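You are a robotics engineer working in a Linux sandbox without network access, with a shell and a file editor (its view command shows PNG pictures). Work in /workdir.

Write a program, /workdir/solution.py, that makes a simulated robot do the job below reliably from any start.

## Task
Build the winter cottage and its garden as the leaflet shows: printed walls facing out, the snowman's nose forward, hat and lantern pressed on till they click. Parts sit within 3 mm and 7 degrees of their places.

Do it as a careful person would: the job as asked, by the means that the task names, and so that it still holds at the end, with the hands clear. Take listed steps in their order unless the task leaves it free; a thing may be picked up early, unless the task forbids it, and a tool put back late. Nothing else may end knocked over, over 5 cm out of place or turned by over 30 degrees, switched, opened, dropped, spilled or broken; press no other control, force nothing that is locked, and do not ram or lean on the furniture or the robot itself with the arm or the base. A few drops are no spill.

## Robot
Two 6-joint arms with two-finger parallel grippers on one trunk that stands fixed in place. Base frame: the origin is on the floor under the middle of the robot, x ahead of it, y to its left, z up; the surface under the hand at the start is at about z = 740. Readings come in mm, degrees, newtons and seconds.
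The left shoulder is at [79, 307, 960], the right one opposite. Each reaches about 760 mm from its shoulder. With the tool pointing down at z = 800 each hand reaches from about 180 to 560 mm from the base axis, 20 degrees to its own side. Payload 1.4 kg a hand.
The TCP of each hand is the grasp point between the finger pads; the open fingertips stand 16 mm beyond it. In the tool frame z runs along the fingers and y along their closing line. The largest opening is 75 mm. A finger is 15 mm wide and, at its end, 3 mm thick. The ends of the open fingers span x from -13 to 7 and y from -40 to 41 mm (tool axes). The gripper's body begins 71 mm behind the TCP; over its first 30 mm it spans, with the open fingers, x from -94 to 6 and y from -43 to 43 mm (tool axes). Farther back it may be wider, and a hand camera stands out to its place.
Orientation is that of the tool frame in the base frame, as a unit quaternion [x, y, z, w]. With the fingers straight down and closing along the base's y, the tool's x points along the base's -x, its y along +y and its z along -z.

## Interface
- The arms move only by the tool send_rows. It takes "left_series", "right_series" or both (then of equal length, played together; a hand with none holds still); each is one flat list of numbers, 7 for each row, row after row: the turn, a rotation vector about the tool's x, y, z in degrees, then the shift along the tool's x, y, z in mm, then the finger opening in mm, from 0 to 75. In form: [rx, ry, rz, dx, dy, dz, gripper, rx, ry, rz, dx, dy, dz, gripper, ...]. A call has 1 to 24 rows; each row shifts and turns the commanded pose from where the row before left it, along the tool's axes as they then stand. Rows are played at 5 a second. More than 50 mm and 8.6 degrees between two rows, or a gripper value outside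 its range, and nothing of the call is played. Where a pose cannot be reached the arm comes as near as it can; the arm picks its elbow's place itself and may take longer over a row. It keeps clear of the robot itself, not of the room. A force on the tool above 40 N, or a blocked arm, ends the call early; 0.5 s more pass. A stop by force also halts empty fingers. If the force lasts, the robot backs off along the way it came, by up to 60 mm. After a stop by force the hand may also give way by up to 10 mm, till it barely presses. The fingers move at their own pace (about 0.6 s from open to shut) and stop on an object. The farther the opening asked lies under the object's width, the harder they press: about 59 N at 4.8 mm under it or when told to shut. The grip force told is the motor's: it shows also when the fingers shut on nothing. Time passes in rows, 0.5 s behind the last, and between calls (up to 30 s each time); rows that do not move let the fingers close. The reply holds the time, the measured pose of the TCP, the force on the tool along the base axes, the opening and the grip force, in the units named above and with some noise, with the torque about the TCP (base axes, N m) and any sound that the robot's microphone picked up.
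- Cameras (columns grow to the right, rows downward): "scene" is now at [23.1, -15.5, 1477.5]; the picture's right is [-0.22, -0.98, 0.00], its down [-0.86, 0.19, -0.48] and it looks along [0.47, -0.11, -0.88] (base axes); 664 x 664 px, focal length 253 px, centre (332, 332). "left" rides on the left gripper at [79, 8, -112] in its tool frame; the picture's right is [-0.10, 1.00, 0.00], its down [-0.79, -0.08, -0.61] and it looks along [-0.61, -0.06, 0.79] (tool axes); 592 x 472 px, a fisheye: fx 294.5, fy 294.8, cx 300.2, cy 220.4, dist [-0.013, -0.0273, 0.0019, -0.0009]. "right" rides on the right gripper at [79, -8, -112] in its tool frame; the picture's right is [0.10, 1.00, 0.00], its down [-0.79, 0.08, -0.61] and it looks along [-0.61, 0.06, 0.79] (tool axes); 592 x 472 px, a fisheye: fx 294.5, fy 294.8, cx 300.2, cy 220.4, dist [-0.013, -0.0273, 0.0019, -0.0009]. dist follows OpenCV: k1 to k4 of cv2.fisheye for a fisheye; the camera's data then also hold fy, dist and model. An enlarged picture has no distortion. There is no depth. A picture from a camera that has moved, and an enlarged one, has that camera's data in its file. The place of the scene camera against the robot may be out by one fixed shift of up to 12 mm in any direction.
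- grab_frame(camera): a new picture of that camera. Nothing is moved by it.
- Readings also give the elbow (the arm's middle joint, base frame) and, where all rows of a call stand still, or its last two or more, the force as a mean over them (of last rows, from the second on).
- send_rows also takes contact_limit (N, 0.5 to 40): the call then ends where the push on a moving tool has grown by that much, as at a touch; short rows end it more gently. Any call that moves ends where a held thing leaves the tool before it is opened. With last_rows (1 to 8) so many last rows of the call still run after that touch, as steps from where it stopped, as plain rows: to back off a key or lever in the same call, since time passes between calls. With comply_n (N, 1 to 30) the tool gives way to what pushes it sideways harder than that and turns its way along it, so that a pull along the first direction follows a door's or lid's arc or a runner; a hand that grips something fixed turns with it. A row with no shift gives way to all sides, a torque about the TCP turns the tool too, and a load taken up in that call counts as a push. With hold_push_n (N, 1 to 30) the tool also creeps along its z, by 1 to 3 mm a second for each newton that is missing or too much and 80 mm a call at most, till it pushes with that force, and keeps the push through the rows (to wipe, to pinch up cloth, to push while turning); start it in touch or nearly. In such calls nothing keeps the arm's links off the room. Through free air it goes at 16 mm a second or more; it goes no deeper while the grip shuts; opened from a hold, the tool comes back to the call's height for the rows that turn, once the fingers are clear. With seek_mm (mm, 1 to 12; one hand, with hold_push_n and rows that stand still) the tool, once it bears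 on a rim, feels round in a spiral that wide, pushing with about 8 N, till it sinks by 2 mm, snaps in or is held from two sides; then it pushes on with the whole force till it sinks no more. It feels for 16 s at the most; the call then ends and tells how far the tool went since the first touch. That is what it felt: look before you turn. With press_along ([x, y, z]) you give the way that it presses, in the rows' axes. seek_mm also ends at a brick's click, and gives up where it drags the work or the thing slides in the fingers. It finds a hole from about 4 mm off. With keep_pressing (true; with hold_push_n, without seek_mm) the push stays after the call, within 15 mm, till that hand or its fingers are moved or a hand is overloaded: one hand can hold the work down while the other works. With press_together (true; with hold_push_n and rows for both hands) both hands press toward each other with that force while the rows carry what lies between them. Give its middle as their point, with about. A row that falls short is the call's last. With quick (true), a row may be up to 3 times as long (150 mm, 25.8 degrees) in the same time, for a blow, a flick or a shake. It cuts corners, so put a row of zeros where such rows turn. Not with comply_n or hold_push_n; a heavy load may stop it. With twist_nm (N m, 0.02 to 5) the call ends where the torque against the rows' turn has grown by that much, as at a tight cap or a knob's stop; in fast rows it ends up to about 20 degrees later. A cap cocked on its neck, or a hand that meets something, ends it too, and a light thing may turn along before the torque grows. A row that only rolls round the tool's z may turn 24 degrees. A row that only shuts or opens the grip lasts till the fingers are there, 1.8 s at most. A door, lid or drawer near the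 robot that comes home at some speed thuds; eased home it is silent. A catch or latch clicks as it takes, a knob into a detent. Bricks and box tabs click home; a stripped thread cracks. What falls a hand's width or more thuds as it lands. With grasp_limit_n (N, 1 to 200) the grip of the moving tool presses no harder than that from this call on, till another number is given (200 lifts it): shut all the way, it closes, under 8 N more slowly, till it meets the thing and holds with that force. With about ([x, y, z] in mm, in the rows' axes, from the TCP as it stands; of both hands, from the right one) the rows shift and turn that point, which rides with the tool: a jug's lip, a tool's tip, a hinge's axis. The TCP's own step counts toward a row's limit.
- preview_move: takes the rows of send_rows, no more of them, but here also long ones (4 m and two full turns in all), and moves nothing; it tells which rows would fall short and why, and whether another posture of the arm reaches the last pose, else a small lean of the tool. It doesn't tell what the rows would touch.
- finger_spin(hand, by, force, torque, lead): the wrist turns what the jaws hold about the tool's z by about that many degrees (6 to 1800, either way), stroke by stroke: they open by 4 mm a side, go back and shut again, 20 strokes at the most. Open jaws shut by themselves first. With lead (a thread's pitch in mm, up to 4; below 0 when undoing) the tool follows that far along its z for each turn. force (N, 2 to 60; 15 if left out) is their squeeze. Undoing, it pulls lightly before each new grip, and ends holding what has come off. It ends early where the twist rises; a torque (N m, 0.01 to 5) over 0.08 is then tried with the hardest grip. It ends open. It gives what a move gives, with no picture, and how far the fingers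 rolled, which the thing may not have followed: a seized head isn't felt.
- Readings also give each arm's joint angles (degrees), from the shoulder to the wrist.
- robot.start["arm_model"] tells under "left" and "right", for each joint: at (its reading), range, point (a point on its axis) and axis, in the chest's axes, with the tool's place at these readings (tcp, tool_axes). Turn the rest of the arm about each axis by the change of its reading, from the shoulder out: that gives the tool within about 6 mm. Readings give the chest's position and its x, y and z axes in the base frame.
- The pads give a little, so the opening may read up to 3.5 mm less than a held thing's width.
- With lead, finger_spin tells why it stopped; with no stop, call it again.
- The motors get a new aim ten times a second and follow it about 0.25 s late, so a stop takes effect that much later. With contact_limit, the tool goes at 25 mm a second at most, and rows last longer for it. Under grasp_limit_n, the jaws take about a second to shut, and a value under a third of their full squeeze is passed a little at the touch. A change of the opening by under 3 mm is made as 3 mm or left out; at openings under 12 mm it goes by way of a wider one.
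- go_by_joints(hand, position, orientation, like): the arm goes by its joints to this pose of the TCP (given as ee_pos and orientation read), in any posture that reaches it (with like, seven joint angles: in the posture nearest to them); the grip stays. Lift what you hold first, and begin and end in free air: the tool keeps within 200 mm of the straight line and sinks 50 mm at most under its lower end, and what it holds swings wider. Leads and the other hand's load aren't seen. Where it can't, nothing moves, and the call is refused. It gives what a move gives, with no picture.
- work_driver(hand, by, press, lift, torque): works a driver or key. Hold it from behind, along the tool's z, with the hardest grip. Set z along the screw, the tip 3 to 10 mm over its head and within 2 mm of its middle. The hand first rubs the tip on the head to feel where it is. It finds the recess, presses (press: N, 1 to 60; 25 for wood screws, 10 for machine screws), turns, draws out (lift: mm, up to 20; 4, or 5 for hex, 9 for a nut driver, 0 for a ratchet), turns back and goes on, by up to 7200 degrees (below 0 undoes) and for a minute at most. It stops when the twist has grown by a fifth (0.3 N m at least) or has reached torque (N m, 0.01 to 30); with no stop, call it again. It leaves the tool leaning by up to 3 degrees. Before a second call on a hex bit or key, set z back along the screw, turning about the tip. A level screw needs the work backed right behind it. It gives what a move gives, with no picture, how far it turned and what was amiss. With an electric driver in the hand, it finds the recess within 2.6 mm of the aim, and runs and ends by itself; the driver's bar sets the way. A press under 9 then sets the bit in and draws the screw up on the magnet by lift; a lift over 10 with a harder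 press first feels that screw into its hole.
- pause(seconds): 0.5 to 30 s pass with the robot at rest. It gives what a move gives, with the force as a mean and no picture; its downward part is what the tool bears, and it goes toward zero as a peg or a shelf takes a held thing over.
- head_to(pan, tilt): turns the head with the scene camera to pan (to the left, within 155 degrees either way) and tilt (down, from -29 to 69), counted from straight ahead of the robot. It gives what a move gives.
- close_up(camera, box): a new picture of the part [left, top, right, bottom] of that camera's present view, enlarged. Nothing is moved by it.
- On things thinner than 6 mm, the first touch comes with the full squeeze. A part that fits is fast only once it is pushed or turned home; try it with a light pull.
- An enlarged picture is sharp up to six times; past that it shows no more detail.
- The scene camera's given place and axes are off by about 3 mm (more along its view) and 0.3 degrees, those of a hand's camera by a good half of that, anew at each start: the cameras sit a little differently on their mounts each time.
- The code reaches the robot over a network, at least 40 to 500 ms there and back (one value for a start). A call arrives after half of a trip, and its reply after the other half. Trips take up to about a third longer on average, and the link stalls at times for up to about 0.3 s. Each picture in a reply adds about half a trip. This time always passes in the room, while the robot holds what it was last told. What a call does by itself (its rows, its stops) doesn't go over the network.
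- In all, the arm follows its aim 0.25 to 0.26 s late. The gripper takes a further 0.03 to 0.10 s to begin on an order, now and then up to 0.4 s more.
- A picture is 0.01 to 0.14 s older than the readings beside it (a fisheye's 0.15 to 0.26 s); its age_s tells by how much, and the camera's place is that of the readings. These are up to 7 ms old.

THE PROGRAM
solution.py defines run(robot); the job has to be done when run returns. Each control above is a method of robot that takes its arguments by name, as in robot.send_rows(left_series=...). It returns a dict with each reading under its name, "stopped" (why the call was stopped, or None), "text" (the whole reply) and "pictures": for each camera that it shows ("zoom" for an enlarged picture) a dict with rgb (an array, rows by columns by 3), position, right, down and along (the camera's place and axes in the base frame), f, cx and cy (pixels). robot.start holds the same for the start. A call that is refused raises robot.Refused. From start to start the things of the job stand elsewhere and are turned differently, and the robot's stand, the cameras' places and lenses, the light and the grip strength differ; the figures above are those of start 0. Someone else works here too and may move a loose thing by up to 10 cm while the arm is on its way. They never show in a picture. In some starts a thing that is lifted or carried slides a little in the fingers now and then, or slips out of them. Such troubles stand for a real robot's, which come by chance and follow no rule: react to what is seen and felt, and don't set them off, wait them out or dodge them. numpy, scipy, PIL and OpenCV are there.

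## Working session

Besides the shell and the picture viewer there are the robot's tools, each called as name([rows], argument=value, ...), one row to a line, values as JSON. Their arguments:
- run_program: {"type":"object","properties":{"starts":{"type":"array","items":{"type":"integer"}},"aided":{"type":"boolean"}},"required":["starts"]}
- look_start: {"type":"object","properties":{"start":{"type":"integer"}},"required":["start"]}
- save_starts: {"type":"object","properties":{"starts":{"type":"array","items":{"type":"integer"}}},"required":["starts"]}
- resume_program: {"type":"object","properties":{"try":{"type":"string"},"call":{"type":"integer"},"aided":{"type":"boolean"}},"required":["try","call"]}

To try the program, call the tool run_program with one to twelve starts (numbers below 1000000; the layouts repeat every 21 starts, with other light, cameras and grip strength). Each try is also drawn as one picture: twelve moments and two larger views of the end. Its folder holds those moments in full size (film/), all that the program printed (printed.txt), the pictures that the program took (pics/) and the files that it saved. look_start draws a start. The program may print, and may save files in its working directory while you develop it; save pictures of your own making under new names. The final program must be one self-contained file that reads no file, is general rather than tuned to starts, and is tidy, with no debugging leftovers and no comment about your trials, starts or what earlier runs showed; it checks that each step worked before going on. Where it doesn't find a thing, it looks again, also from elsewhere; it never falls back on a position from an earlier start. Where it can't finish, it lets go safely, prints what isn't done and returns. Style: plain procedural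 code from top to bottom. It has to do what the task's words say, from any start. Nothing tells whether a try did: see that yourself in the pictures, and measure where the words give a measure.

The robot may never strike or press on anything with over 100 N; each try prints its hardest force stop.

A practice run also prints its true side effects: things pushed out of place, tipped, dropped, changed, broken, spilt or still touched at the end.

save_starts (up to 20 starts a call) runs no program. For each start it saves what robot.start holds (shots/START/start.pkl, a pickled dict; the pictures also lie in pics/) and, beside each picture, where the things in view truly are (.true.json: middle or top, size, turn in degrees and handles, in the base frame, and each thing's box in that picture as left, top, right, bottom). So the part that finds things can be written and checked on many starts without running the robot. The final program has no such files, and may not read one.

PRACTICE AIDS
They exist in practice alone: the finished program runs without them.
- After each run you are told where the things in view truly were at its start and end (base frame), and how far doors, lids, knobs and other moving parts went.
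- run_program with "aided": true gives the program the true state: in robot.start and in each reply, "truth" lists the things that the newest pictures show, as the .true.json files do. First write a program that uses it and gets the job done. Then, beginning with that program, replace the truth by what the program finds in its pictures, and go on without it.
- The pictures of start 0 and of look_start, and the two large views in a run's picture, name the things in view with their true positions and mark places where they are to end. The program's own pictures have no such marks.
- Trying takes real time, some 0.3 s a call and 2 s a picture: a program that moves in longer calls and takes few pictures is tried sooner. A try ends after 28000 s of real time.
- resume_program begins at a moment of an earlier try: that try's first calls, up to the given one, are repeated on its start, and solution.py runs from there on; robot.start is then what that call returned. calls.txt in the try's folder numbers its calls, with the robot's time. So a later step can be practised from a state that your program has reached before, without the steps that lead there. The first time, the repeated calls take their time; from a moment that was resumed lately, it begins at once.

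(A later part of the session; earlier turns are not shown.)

```bash
cd /workdir/dev; cat head.py kin.py geo.py
```

```text
import cv2
import numpy as np
from scipy.ndimage import gaussian_filter1d
from scipy.spatial import ConvexHull
from scipy.spatial.transform import Rotation
PIXEL_CENTRE = 0.5
TABLE = 740.0
import numpy as np
from scipy.spatial.transform import Rotation

SIDE = {"left": 1.0, "right": -1.0}
JOINT_RANGE = np.array([[-148, 173], [-88, 118], [2, 175], [-88, 88], [2, 178], [-118, 118.0]])


def rot(vector):
    """Rotation matrix of a rotation vector in radians."""
    x, y, z = vector
    a = np.sqrt(x * x + y * y + z * z)
    K = np.array([[0, -z, y], [z, 0, -x], [-y, x, 0.0]])
    if a < 1e-9:
        return np.eye(3) + K
    return np.eye(3) + np.sin(a) / a * K + (1 - np.cos(a)) / (a * a) * K @ K


def rotvec(R):
    return Rotation.from_matrix(R).as_rotvec()


def turn(axis, degrees):
    axis = np.eye(3)["xyz".index(axis)] if isinstance(axis, str) else np.asarray(axis, float)
    return rot(axis * np.radians(degrees))


def pose(R=None, p=(0, 0, 0)):
    T = np.eye(4)
    if R is not None:
        T[:3, :3] = R
    T[:3, 3] = p
    return T


def inv(T):
    return pose(T[:3, :3].T, -T[:3, :3].T @ T[:3, 3])


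def apply(T, points):
    return np.asarray(points, float) @ T[:3, :3].T + T[:3, 3]


def arm_frames(hand, q):
    """Joint points, joint axes and the tool's pose at joint angles q (degrees)."""
    s = SIDE[hand]
    points = np.array([[60, 300 * s, 919.1], [80, 300 * s, 960], [80, 300 * s, 1224], [20, 300 * s, 1469],
                       [20, 300 * s, 1543], [20, 300 * s, 1543.0]])
    axes = np.array([[0, 0, -s], [0, 1, 0], [0, 1, 0], [0, 1, 0], [-s, 0, 0], [0, 1, 0.0]])
    T = np.eye(4)
    for i in range(6):
        R = turn(axes[i], q[i])
        step = pose(R, points[i] - R @ points[i])
        points[i], axes[i] = apply(T, points[i]), T[:3, :3] @ axes[i]
        T = T @ step
    return points, axes, T @ pose(np.array([[1, 0, 0], [0, 0, -s], [0, s, 0]]), (64, 133.7 * s, 1543))


def forward(hand, q):
    return arm_frames(hand, q)[2]


def inverse(hand, T):
    """Joint angles (elbow up) for a tool pose, or None where the arm is too short."""
    s = SIDE[hand]
    R = T[:3, :3]
    wrist = T[:3, 3] - 44 * R[:, 0] - 166.3 * R[:, 2] - np.array([60, 300 * s, 960])
    azimuth = np.arctan2(wrist[1], wrist[0])
    local = rot((0, 0, -azimuth)) @ R
    z = local[:, 2]
    q5 = np.arccos(np.clip(-s * z[1], -1, 1))
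    pitch = np.arctan2(z[0], z[2]) % (2 * np.pi)
    rest = (rot((0, pitch, 0)) @ rot((-s * q5, 0, 0))).T @ local[:, 0]
    q6 = np.arctan2(-rest[2], rest[0])
    r = np.hypot(wrist[0], wrist[1]) - 20 - 74 * np.sin(pitch)
    h = wrist[2] - 74 * np.cos(pitch)
    upper, fore, bend = 264.0, np.hypot(60, 245), np.arctan2(60, 245)
    c = (r * r + h * h - upper ** 2 - fore ** 2) / (2 * upper * fore)
    if abs(c) >= 1:
        return None
    elbow = np.arccos(c)
    q2 = np.arctan2(r, h) - np.arctan2(fore * np.sin(elbow), upper + fore * c)
    q3 = elbow + bend
    return np.degrees([-s * azimuth, q2, q3, pitch - q2 - q3, q5, q6])


def read_pose(reply, hand):
    return pose(Rotation.from_quat(reply[hand + "_orientation"]).as_matrix(), reply[hand + "_ee_pos"])


def read_joints(reply, hand):
    return np.array(reply[hand + "_joint angles"], float)[[0, 1, 3, 4, 5, 6]]


def best_joints(reply, hand):
    """The joint angles that agree best with the rounded readings of joints, elbow and tool."""
    q = read_joints(reply, hand)
    points, axes, T = arm_frames(hand, q)
    told = read_pose(reply, hand)
    tool = np.radians(np.cross(axes, T[:3, 3] - points)).T
    elbow = np.radians(np.cross(axes, points[2] - points)).T * [1, 1, 0, 0, 0, 0]
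    A = np.vstack([np.eye(6) / 0.035, tool / 0.08, elbow / 0.35])
    b = np.hstack([np.zeros(6), (told[:3, 3] - T[:3, 3]) / 0.08, (reply[hand + "_elbow"] - points[2]) / 0.35])
    return q + np.linalg.lstsq(A, b, rcond=None)[0]


# ---------------------------------------------------------------- shapes

def solid(points):
    """A convex piece: its faces as half-spaces, and a sphere around it."""
    points = np.asarray(points, float)
    faces = np.unique(ConvexHull(points).equations.round(5), axis=0)
    centre = (points.min(0) + points.max(0)) / 2
    return {"normals": faces[:, :3], "offsets": faces[:, 3], "centre": centre, "corners": points,
            "radius": np.linalg.norm(points - centre, axis=1).max()}


def box(x0, x1, y0, y1, z0, z1):
    return np.array([[x, y, z] for x in (x0, x1) for y in (y0, y1) for z in (z0, z1)], float)


def ring(r, z, n=24, centre=(0, 0)):
    a = np.arange(n) * 2 * np.pi / n
    return np.stack([centre[0] + r * np.cos(a), centre[1] + r * np.sin(a), np.full(n, float(z))], 1)


def line_marks(a, b, step=2.0, bright=(0, 0, 0), trim=0.6):
    """Points along a straight edge, as rows of: point, tangent, way to the brighter side (zero if unknown)."""
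    a, b = np.asarray(a, float), np.asarray(b, float)
    length = np.linalg.norm(b - a)
    n = max(2, int(round(length / step)))
    trim = min(trim, length / 4)
    t = (b - a) / length
    points = a + np.outer(trim + (np.arange(n) + 0.5) / n * (length - 2 * trim), t)
    return np.hstack([points, np.tile(t, (n, 1)), np.tile(bright, (n, 1))])


def loop_marks(corners, step=2.0, bright=0):
    """Edges of a closed outline; for a level, counter-clockwise one, bright is +1 inside or -1 outside."""
    corners = np.asarray(corners, float)
    marks = []
    for a, b in zip(corners, np.roll(corners, -1, 0)):
        inward = np.cross([0, 0, 1], b - a) / np.linalg.norm(b - a)
        marks.append(line_marks(a, b, step, bright * inward))
    return np.vstack(marks)


def circle_marks(r, z, centre=(0, 0), step=2.0, bright=0):
    n = max(16, int(2 * np.pi * r / step))
    out = ring(1, 0, n)
    return np.hstack([ring(r, z, n, centre), np.cross([0, 0, 1], out), -bright * out])


def rectangle(cx, cy, lx, ly, z):
    return [(cx - lx / 2, cy - ly / 2, z), (cx + lx / 2, cy - ly / 2, z),
            (cx + lx / 2, cy + ly / 2, z), (cx - lx / 2, cy + ly / 2, z)]


def surface_points(corners, step):
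    """Points with normals spread over the faces of a convex piece."""
    hull = ConvexHull(corners)
    rows = []
    for triangle, face in zip(hull.simplices, hull.equations):
        a, b, c = hull.points[triangle]
        n = int(np.ceil(max(np.linalg.norm(b - a), np.linalg.norm(c - a), np.linalg.norm(c - b)) / step * 1.5))
        i, j = np.nonzero(np.add.outer(np.arange(n + 1), np.arange(n + 1)) <= n)
        points = a + np.outer(i / n, b - a) + np.outer(j / n, c - a)
        rows.append(np.hstack([points, np.tile(face[:3], (len(i), 1))]))
    rows = np.vstack(rows)
    return rows[np.unique(np.round(rows[:, :3] / step + 0.21), axis=0, return_index=True)[1]]


def whole(solids, marks, contour, skin, materials):
    corners = np.vstack([piece["corners"] for piece in solids])
    centre = (corners.min(0) + corners.max(0)) / 2
    return {"solids": solids, "marks": np.vstack([np.zeros((0, 9))] + list(marks)), "skin": skin,
            "contour": np.array(contour, float).reshape(-1, 4), "materials": np.array(materials, "U6"),
            "corners": corners, "centre": centre, "radius": np.linalg.norm(corners - centre, axis=1).max()}


def shape(pieces, marks=(), contour=(), step=3.0):
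    """pieces: (corners of a convex piece, its material); marks: edges; contour: profile of the round faces."""
    solids = [solid(corners) for corners, _ in pieces]
    skin, materials = [], []
    for corners, material in pieces:
        rows = surface_points(corners, step)
        rows = rows[distance_to(solids, rows[:, :3] + 0.4 * rows[:, 3:]) > 0]
        skin.append(rows)
        materials += [material] * len(rows)
    return whole(solids, marks, contour, np.vstack(skin), materials)


def turned_shape(sections, circles, pieces=(), marks=(), step=2.0):
    """A round part. sections: convex (radius, height) profiles with materials; circles: its sharp rims."""
    contour, pieces = [], list(pieces)
    for profile, material in sections:
        pieces.append((np.vstack([ring(r, z, 20) for r, z in profile]), material))
        for (r0, z0), (r1, z1) in zip(profile, profile[1:]):
            length = np.hypot(r1 - r0, z1 - z0)
            n = max(1, int(round(length / 1.2)))
            for t in (np.arange(n) + 0.5) / n:
                contour.append((r0 + t * (r1 - r0), z0 + t * (z1 - z0), (z1 - z0) / length, (r0 - r1) / length))
    marks = list(marks) + [circle_marks(r, z, step=1.4) for r, z in circles]
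    return shape(pieces, marks, contour, step)


def joined(members):
    """One shape made of several (shape, pose)."""
    marks, skin, solids = [], [], []
    for form, T in members:
        R = T[:3, :3].T
        marks.append(np.hstack([apply(T, form["marks"][:, :3]), form["marks"][:, 3:6] @ R, form["marks"][:, 6:] @ R]))
        skin.append(np.hstack([apply(T, form["skin"][:, :3]), form["skin"][:, 3:] @ R]))
        solids += [solid(apply(T, piece["corners"])) for piece in form["solids"]]
    return whole(solids, marks, [], np.vstack(skin), np.hstack([form["materials"] for form, _ in members]))


def distance_to(solids, points):
    """Distance of each point from the nearest piece (negative inside; never too large)."""
    best = np.full(len(points), np.inf)
    for piece in solids:
        best = np.minimum(best, (points @ piece["normals"].T + piece["offsets"]).max(1))
    return best


def hidden(solids, eye, points, grow):
    """Which points are hidden from the eye by the pieces, these grown by so many mm."""
    out = np.zeros(len(points), bool)
    rays = points - eye
    squares = (rays * rays).sum(1)
    for piece in solids:
        t = np.clip(rays @ (piece["centre"] - eye) / squares, 0, 1)
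        near = np.linalg.norm(eye + t[:, None] * rays - piece["centre"], axis=1) < piece["radius"] + abs(grow)
        near = np.nonzero(near & ~out)[0]
        if len(near) == 0:
            continue
        start = piece["normals"] @ eye + piece["offsets"] - grow
        slope = rays[near] @ piece["normals"].T
        slope[np.abs(slope) < 1e-9] = 1e-9
        t = -start / slope
        enter = np.where(slope < 0, t, 0).max(1)
        leave = np.where(slope > 0, t, 1).min(1)
        out[near] = np.maximum(enter, 0) < np.minimum(leave, 1)
    return out


def covered(screens, eye, points):
    """screens: (shape, pose, margin) of everything that may stand in the way."""
    out = np.zeros(len(points), bool)
    rays = points - eye
    squares = (rays * rays).sum(1)
    for form, T, margin in screens:
        middle = apply(T, form["centre"]) - eye
        t = np.clip(rays @ middle / squares, 0, 1)
        near = np.nonzero(~out & (np.linalg.norm(t[:, None] * rays - middle, axis=1) < form["radius"] + abs(margin)))[0]
        if len(near):
            back = inv(T)
            out[near] = hidden(form["solids"], apply(back, eye), apply(back, points[near]), margin)
    return out


def visible_marks(form, T, eye, screens=()):
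    """The edges of a shape at pose T that the eye sees, in the base frame."""
    local = apply(inv(T), eye)
    marks = [form["marks"]]
    if len(form["contour"]):
        r, z, nr, nz = form["contour"].T
        c = (nr * r + nz * (z - local[2])) / np.maximum(nr * np.hypot(local[0], local[1]), 1e-9)
        ok = np.abs(c) < 0.98
        for sign in (-1, 1):
            a = np.arctan2(local[1], local[0]) + sign * np.arccos(c[ok])
            points = np.stack([r[ok] * np.cos(a), r[ok] * np.sin(a), z[ok]], 1)
            tangents = np.cross(np.stack([nr[ok] * np.cos(a), nr[ok] * np.sin(a), nz[ok]], 1), points - local)
            tangents /= np.linalg.norm(tangents, axis=1, keepdims=True)
            marks.append(np.hstack([points, tangents, 0 * points]))
    marks = np.vstack(marks)
    marks = marks[~hidden(form["solids"], local, marks[:, :3], -0.08)]
    marks = np.hstack([apply(T, marks[:, :3]), marks[:, 3:6] @ T[:3, :3].T, marks[:, 6:] @ T[:3, :3].T])
    return marks[~covered(screens, eye, marks[:, :3])]
```

```bash
cd /workdir/dev; cat vis.py shapes.py
```

```text
# ---------------------------------------------------------------- pictures

def make_view(picture):
    """A picture with its camera: T holds the camera's right, down, along and place."""
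    axes = np.array([picture["right"], picture["down"], picture["along"]], float).T
    rgb = np.asarray(picture["rgb"], np.float32)
    return {"T": pose(Rotation.from_matrix(axes).as_matrix(), picture["position"]), "rgb": rgb, "f": picture["f"],
            "fy": picture.get("fy", picture["f"]), "cx": picture["cx"], "cy": picture["cy"],
            "dist": picture["dist"] if picture.get("model") == "fisheye" else None}


def project(view, points):
    x, y, z = np.moveaxis(apply(inv(view["T"]), points), -1, 0)
    if view["dist"] is None:
        scale = 1 / np.maximum(z, 1.0)
    else:
        r = np.maximum(np.hypot(x, y), 1e-9)
        t = np.minimum(np.arctan2(r, z), 1.5)
        k = view["dist"]
        scale = t * (1 + t * t * (k[0] + t * t * (k[1] + t * t * (k[2] + t * t * k[3])))) / r
    return np.stack([view["cx"] + view["f"] * x * scale, view["cy"] + view["fy"] * y * scale], -1) - PIXEL_CENTRE


def in_picture(view, uv, margin=3):
    height, width = view["rgb"].shape[:2]
    ok = (uv[..., 0] > margin) & (uv[..., 0] < width - 1 - margin) & (uv[..., 1] > margin)
    ok &= uv[..., 1] < height - 1 - margin
    if view["dist"] is not None:
        ok &= np.hypot(uv[..., 0] - view["cx"], uv[..., 1] - view["cy"]) < 285
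    return ok


def sample(image, uv):
    uv = np.asarray(uv, np.float32)
    return cv2.remap(image, uv[..., 0], uv[..., 1], cv2.INTER_LINEAR, borderMode=cv2.BORDER_REPLICATE)


def shifted(T, pivot, twist):
    """The pose T, shifted by twist[:3] and turned by twist[3:] about the pivot."""
    R = rot(twist[3:])
    return pose(R, pivot + twist[:3] - R @ pivot) @ T


def spread(shift, degrees, R=np.eye(3)):
    """Covariance of a pose that is unsure by these mm and degrees along the axes R."""
    cov = np.zeros((6, 6))
    cov[:3, :3] = R @ np.diag(np.broadcast_to(shift, 3) ** 2.0) @ R.T
    cov[3:, 3:] = R @ np.diag(np.radians(np.broadcast_to(degrees, 3)) ** 2) @ R.T
    return cov


def picture_edges(view, marks, pivot):
    """Where the edge points fall in the picture, their normals, and how they move with a twist about the pivot."""
    uv = project(view, marks[:, :3])
    flow = np.stack([project(view, marks[:, :3] + 0.1 * e) - uv for e in np.eye(3)], 2) * 10
    tangent = np.einsum("nij,nj->ni", flow, marks[:, 3:6])
    length = np.linalg.norm(tangent, axis=1)
    scale = np.linalg.norm(flow, axis=(1, 2)) / np.sqrt(2)
    normal = np.stack([-tangent[:, 1], tangent[:, 0]], 1) / np.maximum(length, 1e-9)[:, None]
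    side = np.sign(np.einsum("ni,nij,nj->n", normal, flow, marks[:, 6:]))
    normal[side < 0] *= -1
    motion = np.concatenate([flow, np.cross((marks[:, :3] - pivot)[:, None, :], flow)], 2)
    ok = in_picture(view, uv) & (length > 0.25 * scale)
    return {"uv": uv[ok], "normal": normal[ok], "signed": side[ok] != 0, "motion": motion[ok], "scale": scale[ok]}


def edge_maps(rgb, shrink):
    """Edge strength (0 to 1) across 8 directions, then of a rise in brightness along 16."""
    tone = np.log(cv2.GaussianBlur(rgb, (0, 0), 0.7) + 30)
    tone = cv2.resize(tone, None, fx=1 / shrink, fy=1 / shrink, interpolation=cv2.INTER_AREA)
    gx, gy = (cv2.Sobel(tone, cv2.CV_32F, *d, scale=0.25) for d in ((1, 0), (0, 1)))
    xx, xy, yy, lx, ly = (cv2.transform(a, np.full((1, 3), 1 / 3)) for a in (gx * gx, gx * gy, gy * gy, gx, gy))
    maps = []
    for k in range(24):
        c, s = float(np.cos(k * np.pi / 8)), float(np.sin(k * np.pi / 8))
        along = np.sqrt(np.abs(s * s * xx - 2 * c * s * xy + c * c * yy))
        if k < 8:
            e = np.maximum(np.sqrt(np.abs(c * c * xx + 2 * c * s * xy + s * s * yy)) - along, 0)
        else:
            e = np.maximum(-c * lx - s * ly - along, 0)
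        maps.append(cv2.GaussianBlur(e * e / (e * e + (0.1 if k < 8 else 0.25) ** 2), (0, 0), 0.8))
    return np.array(maps)


def coarse_search(views, edges, cov):
    """The twist within the covariance that lays most edge points on edges of the pictures."""
    rng = np.random.default_rng(0)
    root = np.linalg.cholesky(cov + 1e-12 * np.eye(6))
    parts = []
    for view, e in zip(views, edges):
        if len(e["uv"]) < 5:
            continue
        keep = rng.permutation(len(e["uv"]))[:220]
        k = np.round(np.arctan2(e["normal"][keep, 1], e["normal"][keep, 0]) * 8 / np.pi).astype(int)
        motion = (e["motion"][keep] @ root).astype(np.float32)
        reach = np.sqrt((motion ** 2).sum((1, 2)).mean())
        low = np.maximum(e["uv"].min(0) - 3 * reach - 16, 0).astype(int)
        high = (e["uv"].max(0) + 3 * reach + 16).astype(int)
        parts.append((view["rgb"][low[1]:high[1], low[0]:high[0]], (e["uv"][keep] - low).astype(np.float32), motion,
                      np.where(e["signed"][keep], 8 + k % 16, k % 8), reach, {}))
    if not parts:
        return np.zeros(6)
    width, best = 1.0, np.zeros((1, 6))
    for count in (2500, 900, 600, 500, 400):
        tries = best[rng.integers(len(best), size=count)] + width * rng.standard_normal((count, 6))
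        tries[:len(best)] = best
        score = -0.006 * (tries ** 2).sum(1)
        for rgb, uv, motion, channel, reach, maps in parts:
            least = np.log2(max(rgb.shape) / 450)
            shrink = int(2 ** np.clip(np.round(max(least, np.log2(reach * width / 3.5 + 1e-6))), 0, 3))
            if shrink not in maps:
                maps[shrink] = edge_maps(rgb, shrink)
            at = (uv[:, :, None] + motion @ tries.T.astype(np.float32) + 0.5) / shrink
            u = np.clip(at[:, 0].astype(int), 0, maps[shrink].shape[2] - 1)
            v = np.clip(at[:, 1].astype(int), 0, maps[shrink].shape[1] - 1)
            score += maps[shrink][channel[:, None], v, u].sum(0) / sum(len(p[1]) for p in parts)
        best = tries[np.argsort(-score)[:max(4, count // 80)]]
        width *= 0.42
    return root @ best[0]


def nearest_edges(view, e, reach):
    """For each edge point, the distance along its normal to the best edge within reach, and that edge's strength."""
    steps = np.arange(-np.ceil(reach) - 1.5, np.ceil(reach) + 1.6, 0.5)
    along = e["normal"][:, ::-1] * [1, -1]
    line = e["uv"][:, None] + steps[None, :, None] * e["normal"][:, None]
    profile = sum(sample(view["rgb"], line + t * along[:, None]) for t in (-1, 0, 1)) / 3
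    profile = gaussian_filter1d(profile, 1.2, axis=1, mode="nearest")
    rise = (profile[:, 2:] - profile[:, :-2]) / (profile.mean(1, keepdims=True) + 30)
    strength = np.where(e["signed"][:, None], np.maximum(rise.mean(2), 0), np.sqrt((rise ** 2).mean(2)))
    steps = steps[1:-1]
    peak = (strength[:, 1:-1] >= strength[:, :-2]) & (strength[:, 1:-1] > strength[:, 2:])
    worth = peak * strength[:, 1:-1] / (strength[:, 1:-1] + 0.06) * np.exp(-0.5 * (steps[1:-1] / (0.8 * reach)) ** 2)
    k = worth.argmax(1) + 1
    a, b, c = (strength[np.arange(len(k)), k + d] for d in (-1, 0, 1))
    offset = steps[k] + 0.25 * (a - c) / np.minimum(a - 2 * b + c, -1e-9)
    return np.clip(offset, -reach - 1, reach + 1), np.where(worth.max(1) > 0, b, 0)


def fit(views, find_marks, T, pivot, cov, search=True):
    """Fits edges to pictures, starting at pose T with the covariance cov about the pivot.

    find_marks(view, T) gives the visible edge points. Returns the pose, its covariance and the share of points on edges.
    """
    pivot = np.asarray(pivot, float)
    twist = np.zeros(6)
    if search:
        edges = [picture_edges(view, find_marks(view, T), pivot) for view in views]
        twist = coarse_search(views, edges, cov)
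    prior = np.linalg.inv(cov + 1e-12 * np.eye(6))
    for reach in (4, 3, 2.5, 2, 2):
        now = shifted(T, pivot, twist)
        rows, offsets, weights, units = [np.zeros((0, 6))], [[]], [[]], [[]]
        for view in views:
            e = picture_edges(view, find_marks(view, now), pivot + twist[:3])
            if len(e["uv"]) < 5:
                continue
            unit = max(1.0, 0.22 * np.median(e["scale"]))
            offset, strength = nearest_edges(view, e, reach * unit)
            rows.append(np.einsum("ni,nij->nj", e["normal"], e["motion"]) / unit)
            offsets.append(offset / unit)
            weights.append(strength ** 2 / (strength ** 2 + np.where(e["signed"], 0.05, 0.02) ** 2))
            units.append(np.full(len(offset), min(1.0, 150 / len(offset))))
        rows, offsets, weights, units = np.vstack(rows), np.hstack(offsets), np.hstack(weights), np.hstack(units)
        step = np.zeros(6)
        for _ in range(4):
            left = offsets - rows @ step
            w = units * weights / (1 + (left / (0.25 * reach)) ** 2) ** 2
            info = rows.T @ (w[:, None] * rows) + prior
            step = np.linalg.solve(info, rows.T @ (w * offsets) - prior @ twist)
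        twist = twist + step
    share = float(np.mean(weights * (np.abs(offsets - rows @ step) < 1.0))) if len(rows) else 0.0
    return {"T": shifted(T, pivot, twist), "cov": np.linalg.inv(info), "share": share, "count": len(rows),
            "twist": twist, "surprise": float(np.sqrt(twist @ prior @ twist))}


def mosaic(views):
    """Joins enlarged pictures, taken from one place, into one view."""
    f = max(view["f"] for view in views)
    spans = np.array([(np.array([[0, 0], view["rgb"].shape[1::-1]]) - (view["cx"], view["cy"])) * f / view["f"]
                      for view in views])
    low = np.floor(spans[:, 0].min(0))
    size = tuple(int(n) for n in spans[:, 1].max(0) - low)
    rgb = np.zeros(size[::-1] + (3,), np.float32)
    for view, span in zip(views, spans):
        k = f / view["f"]
        shift = span[0] - low + (k - 1) * PIXEL_CENTRE
        cv2.warpAffine(view["rgb"], np.array([[k, 0, shift[0]], [0, k, shift[1]]]), size, rgb, cv2.INTER_LINEAR,
                       cv2.BORDER_TRANSPARENT)
    return {"T": views[0]["T"], "rgb": rgb, "f": f, "fy": f, "cx": -low[0], "cy": -low[1], "dist": None}


# ---------------------------------------------------------------- the kit

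SLOTS = {"door": (0, 0.5, 0), "back": (0, 69.5, 180), "left": (-38.5, 35, -90), "right": (38.5, 35, 90),
         "front left": (-68, -76, 0), "front right": (68, -76, 0),
         "far left": (-117, -34, -90), "far right": (117, -34, 90)}
HOLES = {"green tree": (-94, 56), "teal tree": (94, 56), "gold tree": (-78, -16), "lamp post": (-38, -38),
         "snowman body": (70, -34)}
GATE = [(-23, -76), (23, -76)]
RECESS = (0, 35)
RACK_SLOTS = [(x, y) for x in (-52, 52) for y in (-60, -20, 20, 60)]
HOLDER_HOLES = [(-60, 55), (0, 55), (60, 55), (-60, -5), (0, -5)]
HOLDER_POSTS = [(-60, -59), (0, -59)]


def paint(form, material, x0, x1, y0, y1, z0, z1):
    inside = ((form["skin"][:, :3] >= (x0, y0, z0)) & (form["skin"][:, :3] <= (x1, y1, z1))).all(1)
    form["materials"] = np.where(inside, material, form["materials"])


def base_shape():
    marks = [loop_marks(rectangle(0, 0, 260, 180, 0), 6, 1), circle_marks(18.7, 0, RECESS, 3, -1)]
    for x, y, angle in SLOTS.values():
        marks.append(loop_marks(rectangle(x, y, *((3.6, 41) if angle % 180 else (41, 3.6)), 0), 3, -1))
    marks += [circle_marks(9.5, 0, hole, 2.5, -1) for hole in HOLES.values()]
    marks += [loop_marks(rectangle(x, y, 13, 13, 0), 2.5, -1) for x, y in GATE]
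    form = shape([(box(-130, 130, -90, 90, -18, 0), "")], marks, step=7)
    paint(form, "snow", -129, 129, -89, 89, -1, 1)
    paint(form, "", -45, 45, -82, 75, -1, 1)
    for x, y in HOLES.values():
        paint(form, "", x - 11, x + 11, y - 11, y + 11, -1, 1)
        paint(form, "hole", x - 6, x + 6, y - 6, y + 6, -1, 1)
    return form


def rack_shape():
    marks = [loop_marks(rectangle(0, 0, 190, 160, 0), 6)]
    return shape([(box(-95, 95, -80, 80, -16, 0), "")], marks, step=7)


def holder_shape():
    marks = [loop_marks(rectangle(0, 0, 170, 160, 0), 6)] + [circle_marks(9.5, 0, c, 2.5, -1) for c in HOLDER_HOLES]
    return shape([(box(-85, 85, -80, 80, -12, 0), "")], marks, step=7)


def leaflet_shape():
    lean = pose(turn("x", -30))
    corners = apply(lean, [(-210, 0, 0), (210, 0, 0), (210, 0, 297), (-210, 0, 297)])
    form = shape([(np.vstack([corners, corners * (1, 0, 0) + (0, 190, 0)]), "")], [loop_marks(corners, 8)], step=14)
    form["materials"] = np.where(form["skin"][:, 4] < -0.7, "paper", "")
    return form


def upright(outline, y):
    return [(x, y, z) for x, z in outline]


def flat_shape(outlines, edge, material, prints=()):
    """A part of 3 mm board with a tab: convex outlines, the outer edge, and printed fields on the face toward -y."""
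    tab = [(-20, 0), (-20, -10), (20, -10), (20, 0)]
    pieces = [(np.array(upright(o, -1.5) + upright(o, 1.5), float), material) for o in list(outlines) + [tab]]
    marks = [loop_marks(upright(edge + tab, y)) for y in (-1.5, 1.5)]
    marks += [line_marks((x, -1.5, z), (x, 1.5, z), 1.0, trim=0.3) for x, z in edge + tab[1:3]]
    for _, x0, x1, z0, z1 in prints:
        marks.append(loop_marks(upright([(x0, z0), (x1, z0), (x1, z1), (x0, z1)], -1.5)))
    form = shape(pieces, marks)
    if prints:
        paint(form, "blue", -39, 39, -2, -1.4, 1, 97)
    for colour, x0, x1, z0, z1 in prints:
        paint(form, "", x0 - 2, x1 + 2, -2, -1.4, z0 - 2, z1 + 2)
        paint(form, colour, x0 + 3, x1 - 3, -2, -1.4, z0 + 3, z1 - 3)
    return form


def wall_shape(outline, prints):
    return flat_shape([outline], outline, "", prints)


def fence_shape():
    pickets = [[(x + 4, 0), (x + 4, 26.5), (x, 30.5), (x - 4, 26.5), (x - 4, 0)] for x in range(30, -31, -12)]
    rails = [[(-34, z0), (34, z0), (34, z1), (-34, z1)] for z0, z1 in ((0, 7), (16, 21))]
    edge = [(34, 0)]
    for picket in pickets:
        edge += [(picket[0][0], 21)] + picket[1:4] + [(picket[4][0], 21)]
    return flat_shape(pickets + rails, edge + [(-34, 0)], "white")


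def roof_shape():
    pieces, marks = [(box(-9, 9, -9, 9, 44, 75), "")], []
    for s in (-1, 1):
        section = [(0, 53.1), (51 * s, 2.1), (48.9 * s, 0), (0, 48.9)]
        pieces.append((np.array(upright(section, -46) + upright(section, 46)), "purple"))
        marks += [line_marks((x, -46, z), (x, 46, z)) for x, z in section[1:3]]
        marks += [line_marks(*upright(ends, y)) for y in (-46, 46) for ends in (section[:2], section[2:])]
        marks += [line_marks((9 * s, y, 45), (9 * s, y, 75)) for y in (-9, 9)]
    form = shape(pieces, marks + [loop_marks(rectangle(0, 0, 18, 18, 75))], step=4)
    paint(form, "", -16, 16, -47, 47, 0, 76)
    paint(form, "white", -7, 7, -45, -10, 46, 54)
    paint(form, "white", -7, 7, 10, 45, 46, 54)
    form["materials"][form["skin"][:, 5] < 0.3] = ""
    return form


def ball(r, centre, z0, z1, height=None):
    """Profile of a ball between two heights."""
    a = np.linspace(*np.arcsin(np.clip((np.array([z0, z1]) - centre) / (height or r), -0.995, 0.995)), 8)
    return list(zip(r * np.cos(a), centre + (height or r) * np.sin(a)))


def tube(r, z0, z1):
    return [(r, z0), (r, z1)]


def tree_shape(colour, radius, height):
    cone = [(radius - 1.2, 17), (radius - 0.2, 22), (5.4, height - 11), (0.5, height)]
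    return turned_shape([(tube(9, 0, 13), ""), (tube(5, 13, 17), ""), (cone, colour)],
                        [(9, 0), (9, 13), (radius - 1.2, 17)], step=2.5)


def head_shape():
    nose = apply(pose(turn("x", 90), (0, 0, 8.3)), np.vstack([ring(2.2, 10.5, 8), ring(0.5, 17, 8)]))
    marks = [line_marks((2.1 * s, -11, 8.3), (0.5 * s, -17, 8.3), 0.5) for s in (-1, 1)]
    form = turned_shape([(ball(11, 8.5, 0, 17), "white")], [(7, 17), (2.4, 17)], [(nose, "orange")], marks, 1.0)
    paint(form, "", -3.5, 3.5, -3.5, 3.5, -1, 18)
    for x in (-4.2, 4.2):
        paint(form, "black", x - 0.7, x + 0.7, -12, -5, 11.4, 12.8)
    paint(form, "black", -1.6, 1.6, -1.6, 1.6, -1, 18)
    return form


def gate_post_shape():
    marks = [loop_marks(rectangle(0, 0, 12, 12, z), 1.5) for z in (0, 44)]
    marks += [line_marks((x, y, 0), (x, y, 44)) for x in (-6, 6) for y in (-6, 6)]
    return turned_shape([(ball(4.5, 48, 44, 52.5), "white")], [], [(box(-6, 6, -6, 6, 0, 44), "red")], marks)


def kit_shapes():
    gable = [(40, 0), (40, 58), (0, 98), (-40, 58), (-40, 0)]
    side = [(32.5, 0), (32.5, 56.5), (-32.5, 56.5), (-32.5, 0)]
    return {
        "base": base_shape(), "rack": rack_shape(), "holder": holder_shape(), "leaflet": leaflet_shape(),
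        "door gable": wall_shape(gable, [("red", -13.5, 13.5, 0.5, 45)]),
        "window gable": wall_shape(gable, [("yellow", -31, -7, 17, 45), ("yellow", 7, 31, 17, 45)]),
        "side wall": wall_shape(side, [("yellow", -14.5, 14.5, 16, 44)]),
        "fence": fence_shape(), "roof": roof_shape(), "gate post": gate_post_shape(), "snowman head": head_shape(),
        "green tree": tree_shape("green", 16, 97), "teal tree": tree_shape("teal", 14, 79),
        "gold tree": tree_shape("gold", 12, 61),
        "tea light": turned_shape([(tube(18, 0, 17), "white"), ([(2, 17), (4, 24), (3, 30), (0.5, 36)], "orange")],
                                  [(18, 0), (18, 17)]),
        "snowman body": turned_shape([(tube(9, 0, 13), "white"), (ball(14.3, 25.5, 13, 37), "white"),
                                      (tube(9.6, 37, 39.5), "red"), (tube(2, 39.5, 63.5), "")],
                                     [(9, 0), (9.6, 37), (9.6, 39.5), (2, 63.5)]),
        "lamp post": turned_shape([(tube(9, 0, 13), "black"), ([(5.2, 13), (5.2, 25), (3.3, 30)], "black"),
                                   (tube(3.3, 30, 62), "black"), (tube(4.7, 62, 64.5), "black"),
                                   (tube(2, 64.5, 70), "black")], [(9, 0), (9, 13), (4.7, 62), (4.7, 64.5), (2, 70)]),
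        "hat": turned_shape([(tube(10.5, 0, 1.6), "black"), ([(6.6, 1.6), (7, 13.5)], "black")],
                            [(10.5, 0), (10.5, 1.6), (7, 13.5)], step=1.5),
        "lantern": turned_shape([(tube(7, 0, 9), "yellow"), ([(7, 9), (7.8, 14)], "yellow"),
                                 ([(8.8, 14), (8.8, 15), (1.5, 21)], "black")], [(7, 0), (3, 0), (7.8, 14), (8.8, 14)], step=1.5)}


def finger_corners(sign, opening):
    tip = [(16, -3, 3), (-4, -22, 6), (-30, -46, 13)]
    root = [(-30, -46, 13), (-52, -94, 23), (-70, -94, 23)]
    return [np.array([(x, sign * (opening / 2 + y), z) for z, back, thick in rows for x in (back, 7)
                      for y in (0, thick)], float) for rows in (tip, root)]


def hand_shape(hand, opening):
    y = 8 * SIDE[hand]
    pieces = finger_corners(-1, opening) + finger_corners(1, opening)
    pieces += [box(-94, 6, -43, 43, -88, -66), np.vstack([ring(30, z, 8, (-44, 0)) for z in (-145, -88)]),
               box(-20, 72, y - 8, y + 8, -128, -117)]
    return whole([solid(corners) for corners in pieces], [], [], None, [])
```

```bash
cd /workdir/dev; cat find.py survey.py lib.py
```

```text
# ---------------------------------------------------------------- finding things by their colours

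COLOURS = {  # log of red and of blue over green, and of brightness, against the table's wood; then their spreads
    "black": (-0.12, 0.23, -1.15, 0.09, 0.13, 0.6), "blue": (-0.4, 0.39, -0.45, 0.12, 0.11, 0.45),
    "gold": (0.04, -0.35, -0.29, 0.06, 0.11, 0.35), "green": (-0.38, -0.03, -0.72, 0.11, 0.11, 0.45),
    "hole": (-0.06, 0.12, -0.8, 0.12, 0.16, 0.5), "orange": (0.35, -0.45, -0.2, 0.2, 0.2, 0.45),
    "paper": (-0.12, 0.19, 0.3, 0.07, 0.08, 0.3), "purple": (0.35, 0.71, -0.53, 0.12, 0.15, 0.45),
    "red": (0.75, 0.2, -0.8, 0.22, 0.2, 0.6), "snow": (-0.18, 0.29, 0.62, 0.06, 0.07, 0.18),
    "teal": (-0.64, 0.24, -0.47, 0.14, 0.1, 0.45), "white": (-0.12, 0.2, 0.15, 0.08, 0.09, 0.55),
    "wood": (0, 0, -0.1, 0.06, 0.07, 0.4), "yellow": (0.07, -0.62, -0.2, 0.09, 0.2, 0.55)}
AREA = (150, 780, -580, 440)


def grid(x0, x1, y0, y1, step, z=0.0):
    x, y = np.meshgrid(np.arange(x0, x1 + 0.01, step), np.arange(y0, y1 + 0.01, step), indexing="ij")
    return np.stack([x, y, np.full(x.shape, float(z))], -1)


def wood_colour(view):
    uv = project(view, grid(220, 700, -480, 260, 5, TABLE))
    rgb = sample(view["rgb"], uv)[in_picture(view, uv)]
    wood = (rgb[:, 0] > 1.25 * rgb[:, 2]) & (rgb[:, 1] > 1.1 * rgb[:, 2]) & (rgb[:, 0] > rgb[:, 1]) & (rgb[:, 1] > 40)
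    return np.median(rgb[wood], 0) if wood.sum() > 10 else np.array([148.0, 120, 88])


def likeness(view, points, materials):
    """How much the picture looks like the material at each point (0 to 1); points has two leading axes."""
    if "wood" not in view:
        view["wood"] = wood_colour(view)
    uv = project(view, points)
    tone = np.log((sample(view["rgb"], uv) + 10) / (view["wood"] + 10))
    hue = np.stack([tone[..., 0] - tone[..., 1], tone[..., 2] - tone[..., 1], tone.mean(-1)], -1)
    colour = np.array([COLOURS[m] for m in materials])
    return in_picture(view, uv) / (1 + (((hue - colour[:, :3]) / colour[:, 3:]) ** 2).sum(-1) ** 2 / 16)


def colour_match(view, form, T, screens=(), shifts=np.zeros((1, 3))):
    """For each shift of the pose: how far the shape shows its colours, and how far they end at its outline."""
    rng = np.random.default_rng(0)
    eye = view["T"][:3, 3]
    local = apply(inv(T), eye)
    way = local - form["skin"][:, :3]
    way /= np.linalg.norm(way, axis=1, keepdims=True)
    facing = (way * form["skin"][:, 3:]).sum(1)
    picked = np.nonzero((form["materials"] != "") & (facing > rng.uniform(0.1, 0.9, len(facing))))[0]
    picked = np.hstack([rng.permutation(picked[form["materials"][picked] == material])[:200]
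                        for material in np.unique(form["materials"])])
    picked = picked[~hidden(form["solids"], local, form["skin"][picked, :3], -0.4)]
    inner, way, materials = form["skin"][picked, :3], way[picked], form["materials"][picked]
    aside = np.cross(way, rng.standard_normal(way.shape))
    rim = 2.5 + 0.06 * form["radius"]
    outer = inner + 2 * rim * aside / np.linalg.norm(aside, axis=1, keepdims=True)
    beside = ~hidden(form["solids"], local, outer - 300 * way, 0.5 * rim)
    inner, outer = apply(T, inner), apply(T, outer)
    seen = ~covered(screens, eye, inner) & in_picture(view, project(view, inner))
    if seen.sum() < max(6, 0.3 * len(seen)):
        return np.zeros(len(shifts))
    beside = rng.permutation(np.nonzero(beside & seen & ~covered(screens, eye, outer))[0])[:70]
    score, total = 0, 0
    for material in np.unique(materials[seen]):
        own = np.nonzero(seen & (materials == material))[0]
        weight = len(own) ** 0.3
        score = score + weight * likeness(view, inner[own[:60]] + shifts[:, None], [material]).mean(1)
        total += weight
    spill = likeness(view, outer[beside] + shifts[:, None], materials[beside]).mean(1) if len(beside) else 0.3
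    return score / total * (1 - spill) * (0.6 + 0.4 * seen.mean())


def colour_spots(view, material, size, height, screens, count):
    """The places where a blob of this material and size shows best. height(points) is its level, or 0 to skip."""
    step = max(2.0, size / 5)
    points = grid(*AREA, step)
    points[..., 2] = height(points)
    image = np.where(points[..., 2] > 0, likeness(view, points, [material]), 0).astype(np.float32)
    image = cv2.GaussianBlur(image, (0, 0), 0.3 * size / step) - 0.6 * cv2.GaussianBlur(image, (0, 0), size / step)
    peak = (image >= cv2.dilate(image, np.ones((2 * int(0.5 * size / step) + 1,) * 2))) & (image > 0.04)
    spots = points[peak][np.argsort(-image[peak])[:300]]
    return spots[~covered(screens, view["T"][:3, 3], spots)][:count]


def match_near(view, form, poses, reach, screens):
    """The best of these poses, each shifted by up to reach mm: (score, pose)."""
    shifts = grid(-reach, reach, -reach, reach, reach / 3).reshape(-1, 3)
    found = []
    for T in poses:
        scores = colour_match(view, form, T, screens, shifts)
        found.append((scores.max(), pose(None, shifts[scores.argmax()]) @ T))
    return max(found, key=lambda entry: entry[0])


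def onto_spot(view, form, material, T, spot):
    """The pose T, shifted level till its patches of this material lie in the line of sight to the spot."""
    rows = form["skin"][form["materials"] == material]
    ray = spot - view["T"][:3, 3]
    weights = np.maximum(-rows[:, 3:] @ T[:3, :3].T @ ray, 1e-3)
    middle = apply(T, np.average(rows[:, :3], 0, weights))
    return pose(None, spot + ray * (middle[2] - spot[2]) / ray[2] - middle) @ T


def fit_shape(views, form, T, cov, screens=(), search=True):
    return fit(views, lambda view, now: visible_marks(form, now, view["T"][:3, 3], screens), T,
               apply(T, form["centre"]), cov, search)


def heading(T):
    return np.degrees(np.arctan2(T[1, 0], T[0, 0]))


def find_board(view, form, material, size, anchor, z, yaws):
    """Finds a board, with what stands in it, by a blob of a material that lies at the anchor."""
    found = [(0.0, None)]
    for spot in colour_spots(view, material, size, lambda _: z + anchor[2], (), 5):
        poses = [pose(turn("z", yaw), spot) @ pose(None, -np.array(anchor, float)) for yaw in yaws]
        score, T = match_near(view, form, poses, 0.5 * size, ())
        found.append(match_near(view, form, [T @ pose(turn("z", a)) for a in (-6, -3, 0, 3, 6)], 0.15 * size, ()))
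    return max(found, key=lambda entry: entry[0])


# ---------------------------------------------------------------- what stands where

BOARDS = {"base": 18, "rack": 16, "holder": 12}
HOLDER_DEPTH = 7
RESTS = {  # the telling colour, the size of its blob, and the ways a part may rest: its turn about x and about y
    "tea light": ("white", 36, [(0, 0), (0, 90), (0, 135)]),
    "roof": ("purple", 90, [(0, 0), (90, 0), (0, 135)]),
    "green tree": ("green", 34, [(0, 0), (0, 99)]), "teal tree": ("teal", 30, [(0, 0), (0, 99)]),
    "gold tree": ("gold", 24, [(0, 0), (0, 102)]),
    "snowman body": ("red", 14, [(0, 0), (0, 77)]), "lamp post": ("black", 18, [(0, 0), (0, 92)]),
    "lantern": ("yellow", 14, [(0, 83), (0, 0)]),
    "snowman head": ("white", 22, [(0, 0), (0, 180), (0, 90), (-90, 0)]),
    "hat": ("black", 18, [(0, 0), (0, 180), (0, 106)]),
    "gate post": ("red", 20, [(0, 90), (0, 0)]), "fence": ("white", 40, [(90, 0), (-90, 0)]),
    "side wall": ("blue", 55, [(-90, 0)]), "door gable": ("blue", 70, [(-90, 0)]),
    "window gable": ("blue", 70, [(-90, 0)])}
ROUND = ("tea light", "green tree", "teal tree", "gold tree", "snowman body", "lamp post", "lantern", "hat")


def add_thing(cell, name, kind, T, on=None):
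    cell["things"][name] = {"kind": kind, "form": cell["forms"][kind], "T": T, "on": on, "done": False}


def standing(cell, but=()):
    """The things whose place is known and that no hand holds."""
    return {name: thing for name, thing in cell["things"].items()
            if name not in but and thing["T"] is not None and thing["on"] not in SIDE}


def screens_of(cell, but=(), margin=1.0):
    return [(thing["form"], thing["T"], -0.2 if name in BOARDS else margin)
            for name, thing in standing(cell, but).items()]


def ground(cell, points):
    """The height of the table or board under each point."""
    z = np.full(np.shape(points)[:-1], TABLE)
    for name, thing in standing(cell).items():
        if name in BOARDS:
            local = np.abs(apply(inv(thing["T"]), points)[..., :2])
            z = np.where((local < thing["form"]["corners"].max(0)[:2]).all(-1), thing["T"][2, 3], z)
    return z


def at_rest(form, R, z):
    return pose(R, (0, 0, z - (form["corners"] @ R[2]).min()))


def on_table(cell, view, spot, size, screens):
    """Whether a spot lies on the base or amid this table's wood, rather than on the leaflet or at a neighbour's."""
    if ground(cell, spot) > TABLE:
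        return True
    around = ring(min(0.6 * size + 12, 50), spot[2], 36, spot[:2])
    around = around[~covered(screens, view["T"][:3, 3], around) & in_picture(view, project(view, around))]
    return size > 50 or len(around) > 8 and np.mean(likeness(view, around[None], ["wood"]) > 0.3) > 0.5


def find_part(cell, view, name, screens=()):
    """Looks for a part all over a view: (score, pose, what it stands in)."""
    thing = cell["things"][name]
    form, (material, size, rests) = thing["form"], RESTS[thing["kind"]]
    screens = list(screens) + screens_of(cell, [name], 2.0)
    turns = [turn("x", a) @ turn("y", b) for a, b in rests]
    patch = form["skin"][form["materials"] == material, :3].mean(0)
    level = apply(at_rest(form, turns[0], 0), patch)[2]
    snow = TABLE + BOARDS["base"] if material == "white" else np.inf
    spots = colour_spots(view, material, size, lambda p: (ground(cell, p) + level) * (ground(cell, p) < snow), screens, 30)
    reach = max(size, form["radius"])
    found = []
    for spot in [spot for spot in spots if on_table(cell, view, spot, size, screens)][:4]:
        for R in turns:
            yaws = [0] if thing["kind"] in ROUND and abs(R[2, 2]) > 0.99 else range(0, 360, 20)
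            start = at_rest(form, R, spot[2] - level)
            poses = [onto_spot(view, form, material, pose(turn("z", yaw)) @ start, spot) for yaw in yaws]
            score, T = match_near(view, form, poses, 0.25 * reach, screens)
            poses = [shifted(T, apply(T, form["centre"]), np.radians([0, 0, 0, 0, 0, a])) for a in (0, -7, 7)]
            score, T = match_near(view, form, poses[:len(yaws)], 0.08 * reach, screens)
            T[2, 3] += ground(cell, apply(T, form["centre"])) + level - spot[2]
            found.append((score, T, None, 1.0 if R is turns[0] else 0.75))
    if thing["kind"] in HOLES:
        for x, y in HOLDER_HOLES:
            T = cell["things"]["holder"]["T"] @ pose(None, (x, y, -HOLDER_DEPTH))
            found.append(match_near(view, form, [T], 1.5, screens) + ("holder", 1.2))
    judged = [(0.0, None, None)]
    for score, T, on, habit in sorted(found, key=lambda entry: -entry[0] * entry[3])[:5]:
        if score > max(0.15, judged[0][0]):
            tilt = 0.2 if abs(T[2, 2]) > 0.99 else 2
            edges = fit_shape([view], form, T, spread((1.5, 1.5, 0.3), (tilt, tilt, 6)), screens)
            score = colour_match(view, form, edges["T"], screens)[0] * (0.2 + edges["share"]) * habit
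            judged = sorted(judged + [(score, edges["T"], on)], key=lambda entry: -entry[0])
    return judged[0]


def find_base(cell, view):
    form = cell["forms"]["base"]
    score, T = find_board(view, form, "snow", 150, (0, 0, 0), TABLE + BOARDS["base"], range(0, 360, 10))
    if T is None:
        return None
    fits = [fit_shape([view], form, T @ pose(turn("z", a)), spread(8, (0.3, 0.3, 3))) for a in (0, 180)]
    best = fit_shape([view], form, max(fits, key=lambda f: f["share"])["T"], spread(8, (0.3, 0.3, 1)), search=False)
    return best["T"] if best["share"] > 0.5 else None


def find_rack(cell, view):
    """Finds the rack, and tells the walls in it apart by their prints."""
    forms = cell["forms"]
    kinds = ["side wall", "side wall", "door gable", "window gable"] + ["fence"] * 4
    slots = [pose(None, (x, y, 0)) for x, y in RACK_SLOTS]
    filled = joined([(forms["rack"], np.eye(4))] + [(forms[kind], T) for kind, T in zip(kinds, slots)])
    score, T = find_board(view, filled, "blue", 100, (-52, 10, 35), TABLE + BOARDS["rack"], range(-140, -39, 10))
    if T is None:
        return
    T = fit_shape([view], filled, T, spread((5, 5, 0.3), (0.2, 0.2, 2)))["T"]
    add_thing(cell, "rack", "rack", T)
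    for i, slot in enumerate(slots):
        if i < 4:
            screens = screens_of(cell)
            kinds[i] = max(WALLS, key=lambda kind: colour_match(view, forms[kind], T @ slot, screens)[0]
                           + 0.25 * (kind == kinds[i]))
        number = " %d" % kinds[:i + 1].count(kinds[i]) if kinds[i] in ("side wall", "fence") else ""
        add_thing(cell, kinds[i] + number, kinds[i], T @ slot, "rack")


WALLS = ("side wall", "door gable", "window gable")


def find_holder(cell, view):
    forms = cell["forms"]
    holes = [pose(None, (x, y, -HOLDER_DEPTH)) for x, y in HOLDER_POSTS]
    filled = joined([(forms["holder"], np.eye(4))] + [(forms["gate post"], T) for T in holes])
    anchor = HOLDER_POSTS[0] + (18,)
    score, T = find_board(view, filled, "red", 20, anchor, TABLE + BOARDS["holder"], range(-170, -9, 8))
    if T is not None:
        T = fit_shape([view], filled, T, spread((2, 2, 0.3), (0.2, 0.2, 2.5)))["T"]
        add_thing(cell, "holder", "holder", T)
        for i, hole in enumerate(holes):
            add_thing(cell, "gate post %d" % (i + 1), "gate post", T @ hole, "holder")


def find_leaflet(cell, view):
    form = cell["forms"]["leaflet"]
    poses = [pose(turn("z", yaw), (x, y, TABLE)) for yaw in range(-110, -69, 10) for x in (550, 700)
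             for y in (-150, 0, 150)]
    score, T = match_near(view, form, poses, 75, ())
    score, T = match_near(view, form, [T @ pose(turn("z", a)) for a in (-6, -3, 0, 3, 6)], 20, ())
    T = fit_shape([view], form, T, spread((12, 12, 0.5), (1, 1, 3)))["T"]
    add_thing(cell, "leaflet", "leaflet", T)
import json,glob,pickle,os
_d='/workdir/dev/'
for _f in ['head','kin','geo','vis','shapes','find','survey']:
    exec(compile(open(_d+_f+'.py').read(),_d+_f+'.py','exec'))
np.set_printoptions(precision=2,suppress=True,linewidth=170)
def load(fn):
    p=json.load(open(fn.replace('.png','.json')))
    p['rgb']=cv2.imread(fn)[...,::-1].copy()
    return p
def draw(view,marks,S=2,col=(0,255,0),im=None):
    if im is None: im=cv2.resize(view['rgb'].astype(np.uint8)[...,::-1],None,fx=S,fy=S,interpolation=cv2.INTER_CUBIC)
    uv=(project(view,marks[:,:3])+0.5)*S-0.5
    for u,v in uv:
        if 0<=u<im.shape[1]-1 and 0<=v<im.shape[0]-1: im[int(v+.5),int(u+.5)]=col
    return im
def runpics(run):
    """pair log entries with their picture files"""
    L=pickle.load(open(run+'/log.pkl','rb'))
    fs=[f for f in sorted(glob.glob(run+'/pics/*.png')) if not os.path.basename(f).startswith('000')]
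    out=[];k=0;last=None
    for tag,r,c in L:
        if 'right_ee_pos' in r: last=r
        for cam in r['pictures']:
            while True:
                p=load(fs[k]);k+=1
                if np.allclose(p['position'],r['pictures'][cam]['position']) and fs[k-1].endswith(cam+'.png'): break
            out.append((tag,cam,p,last,c,fs[k-1]))
    return out
def rectify(v,O,ax,up,x0,x1,z0,z1,S,grid=10,gamma=0.7):
    a=np.arange(x0,x1,1/S);z=np.arange(z1,z0,-1/S);A,Z=np.meshgrid(a,z)
    X=np.array(O,float)+A[...,None]*np.array(ax,float)+Z[...,None]*np.array(up,float)
    im=sample(v['rgb'],project(v,X));im=(255*(im/255)**gamma).astype(np.uint8)[...,::-1].copy()
    for t in range(-200,200,grid):
        y=int((z1-t)*S);x=int((t-x0)*S)
        cv2.putText(im,str(t),(0,y),0,0.3,(0,255,255));cv2.putText(im,str(t),(x,im.shape[0]-2),0,0.3,(0,255,255))
        for u in range(-200,200,grid): cv2.circle(im,(int((u-x0)*S),y),1,(0,255,0),-1)
    return im
def hcat(ims):
    H=max(i.shape[0] for i in ims)
    return np.hstack([np.pad(i,((0,H-i.shape[0]),(0,0),(0,0))) for i in ims])
def vcat(ims):
    W=max(i.shape[1] for i in ims)
    return np.vstack([np.pad(i,((0,0),(0,W-i.shape[1]),(0,0))) for i in ims])
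def layout(i):
    d={}
    for c in ['scene','left','right']:
        for th in json.load(open(f'/workdir/shots/{i}/pics/000_{c}.true.json'))['things']:
            d[(th['name'],tuple(th['centre']))]=th
    return list(d.values())
def survey_views(i):
    d=glob.glob(f'/workdir/runs/0[01][04]_start{i}')[0]
    return mosaic([make_view(load(f)) for f in sorted(glob.glob(d+'/pics/*zoom.png'))]),make_view(load(sorted(glob.glob(d+'/pics/*scene.png'))[-1]))
```

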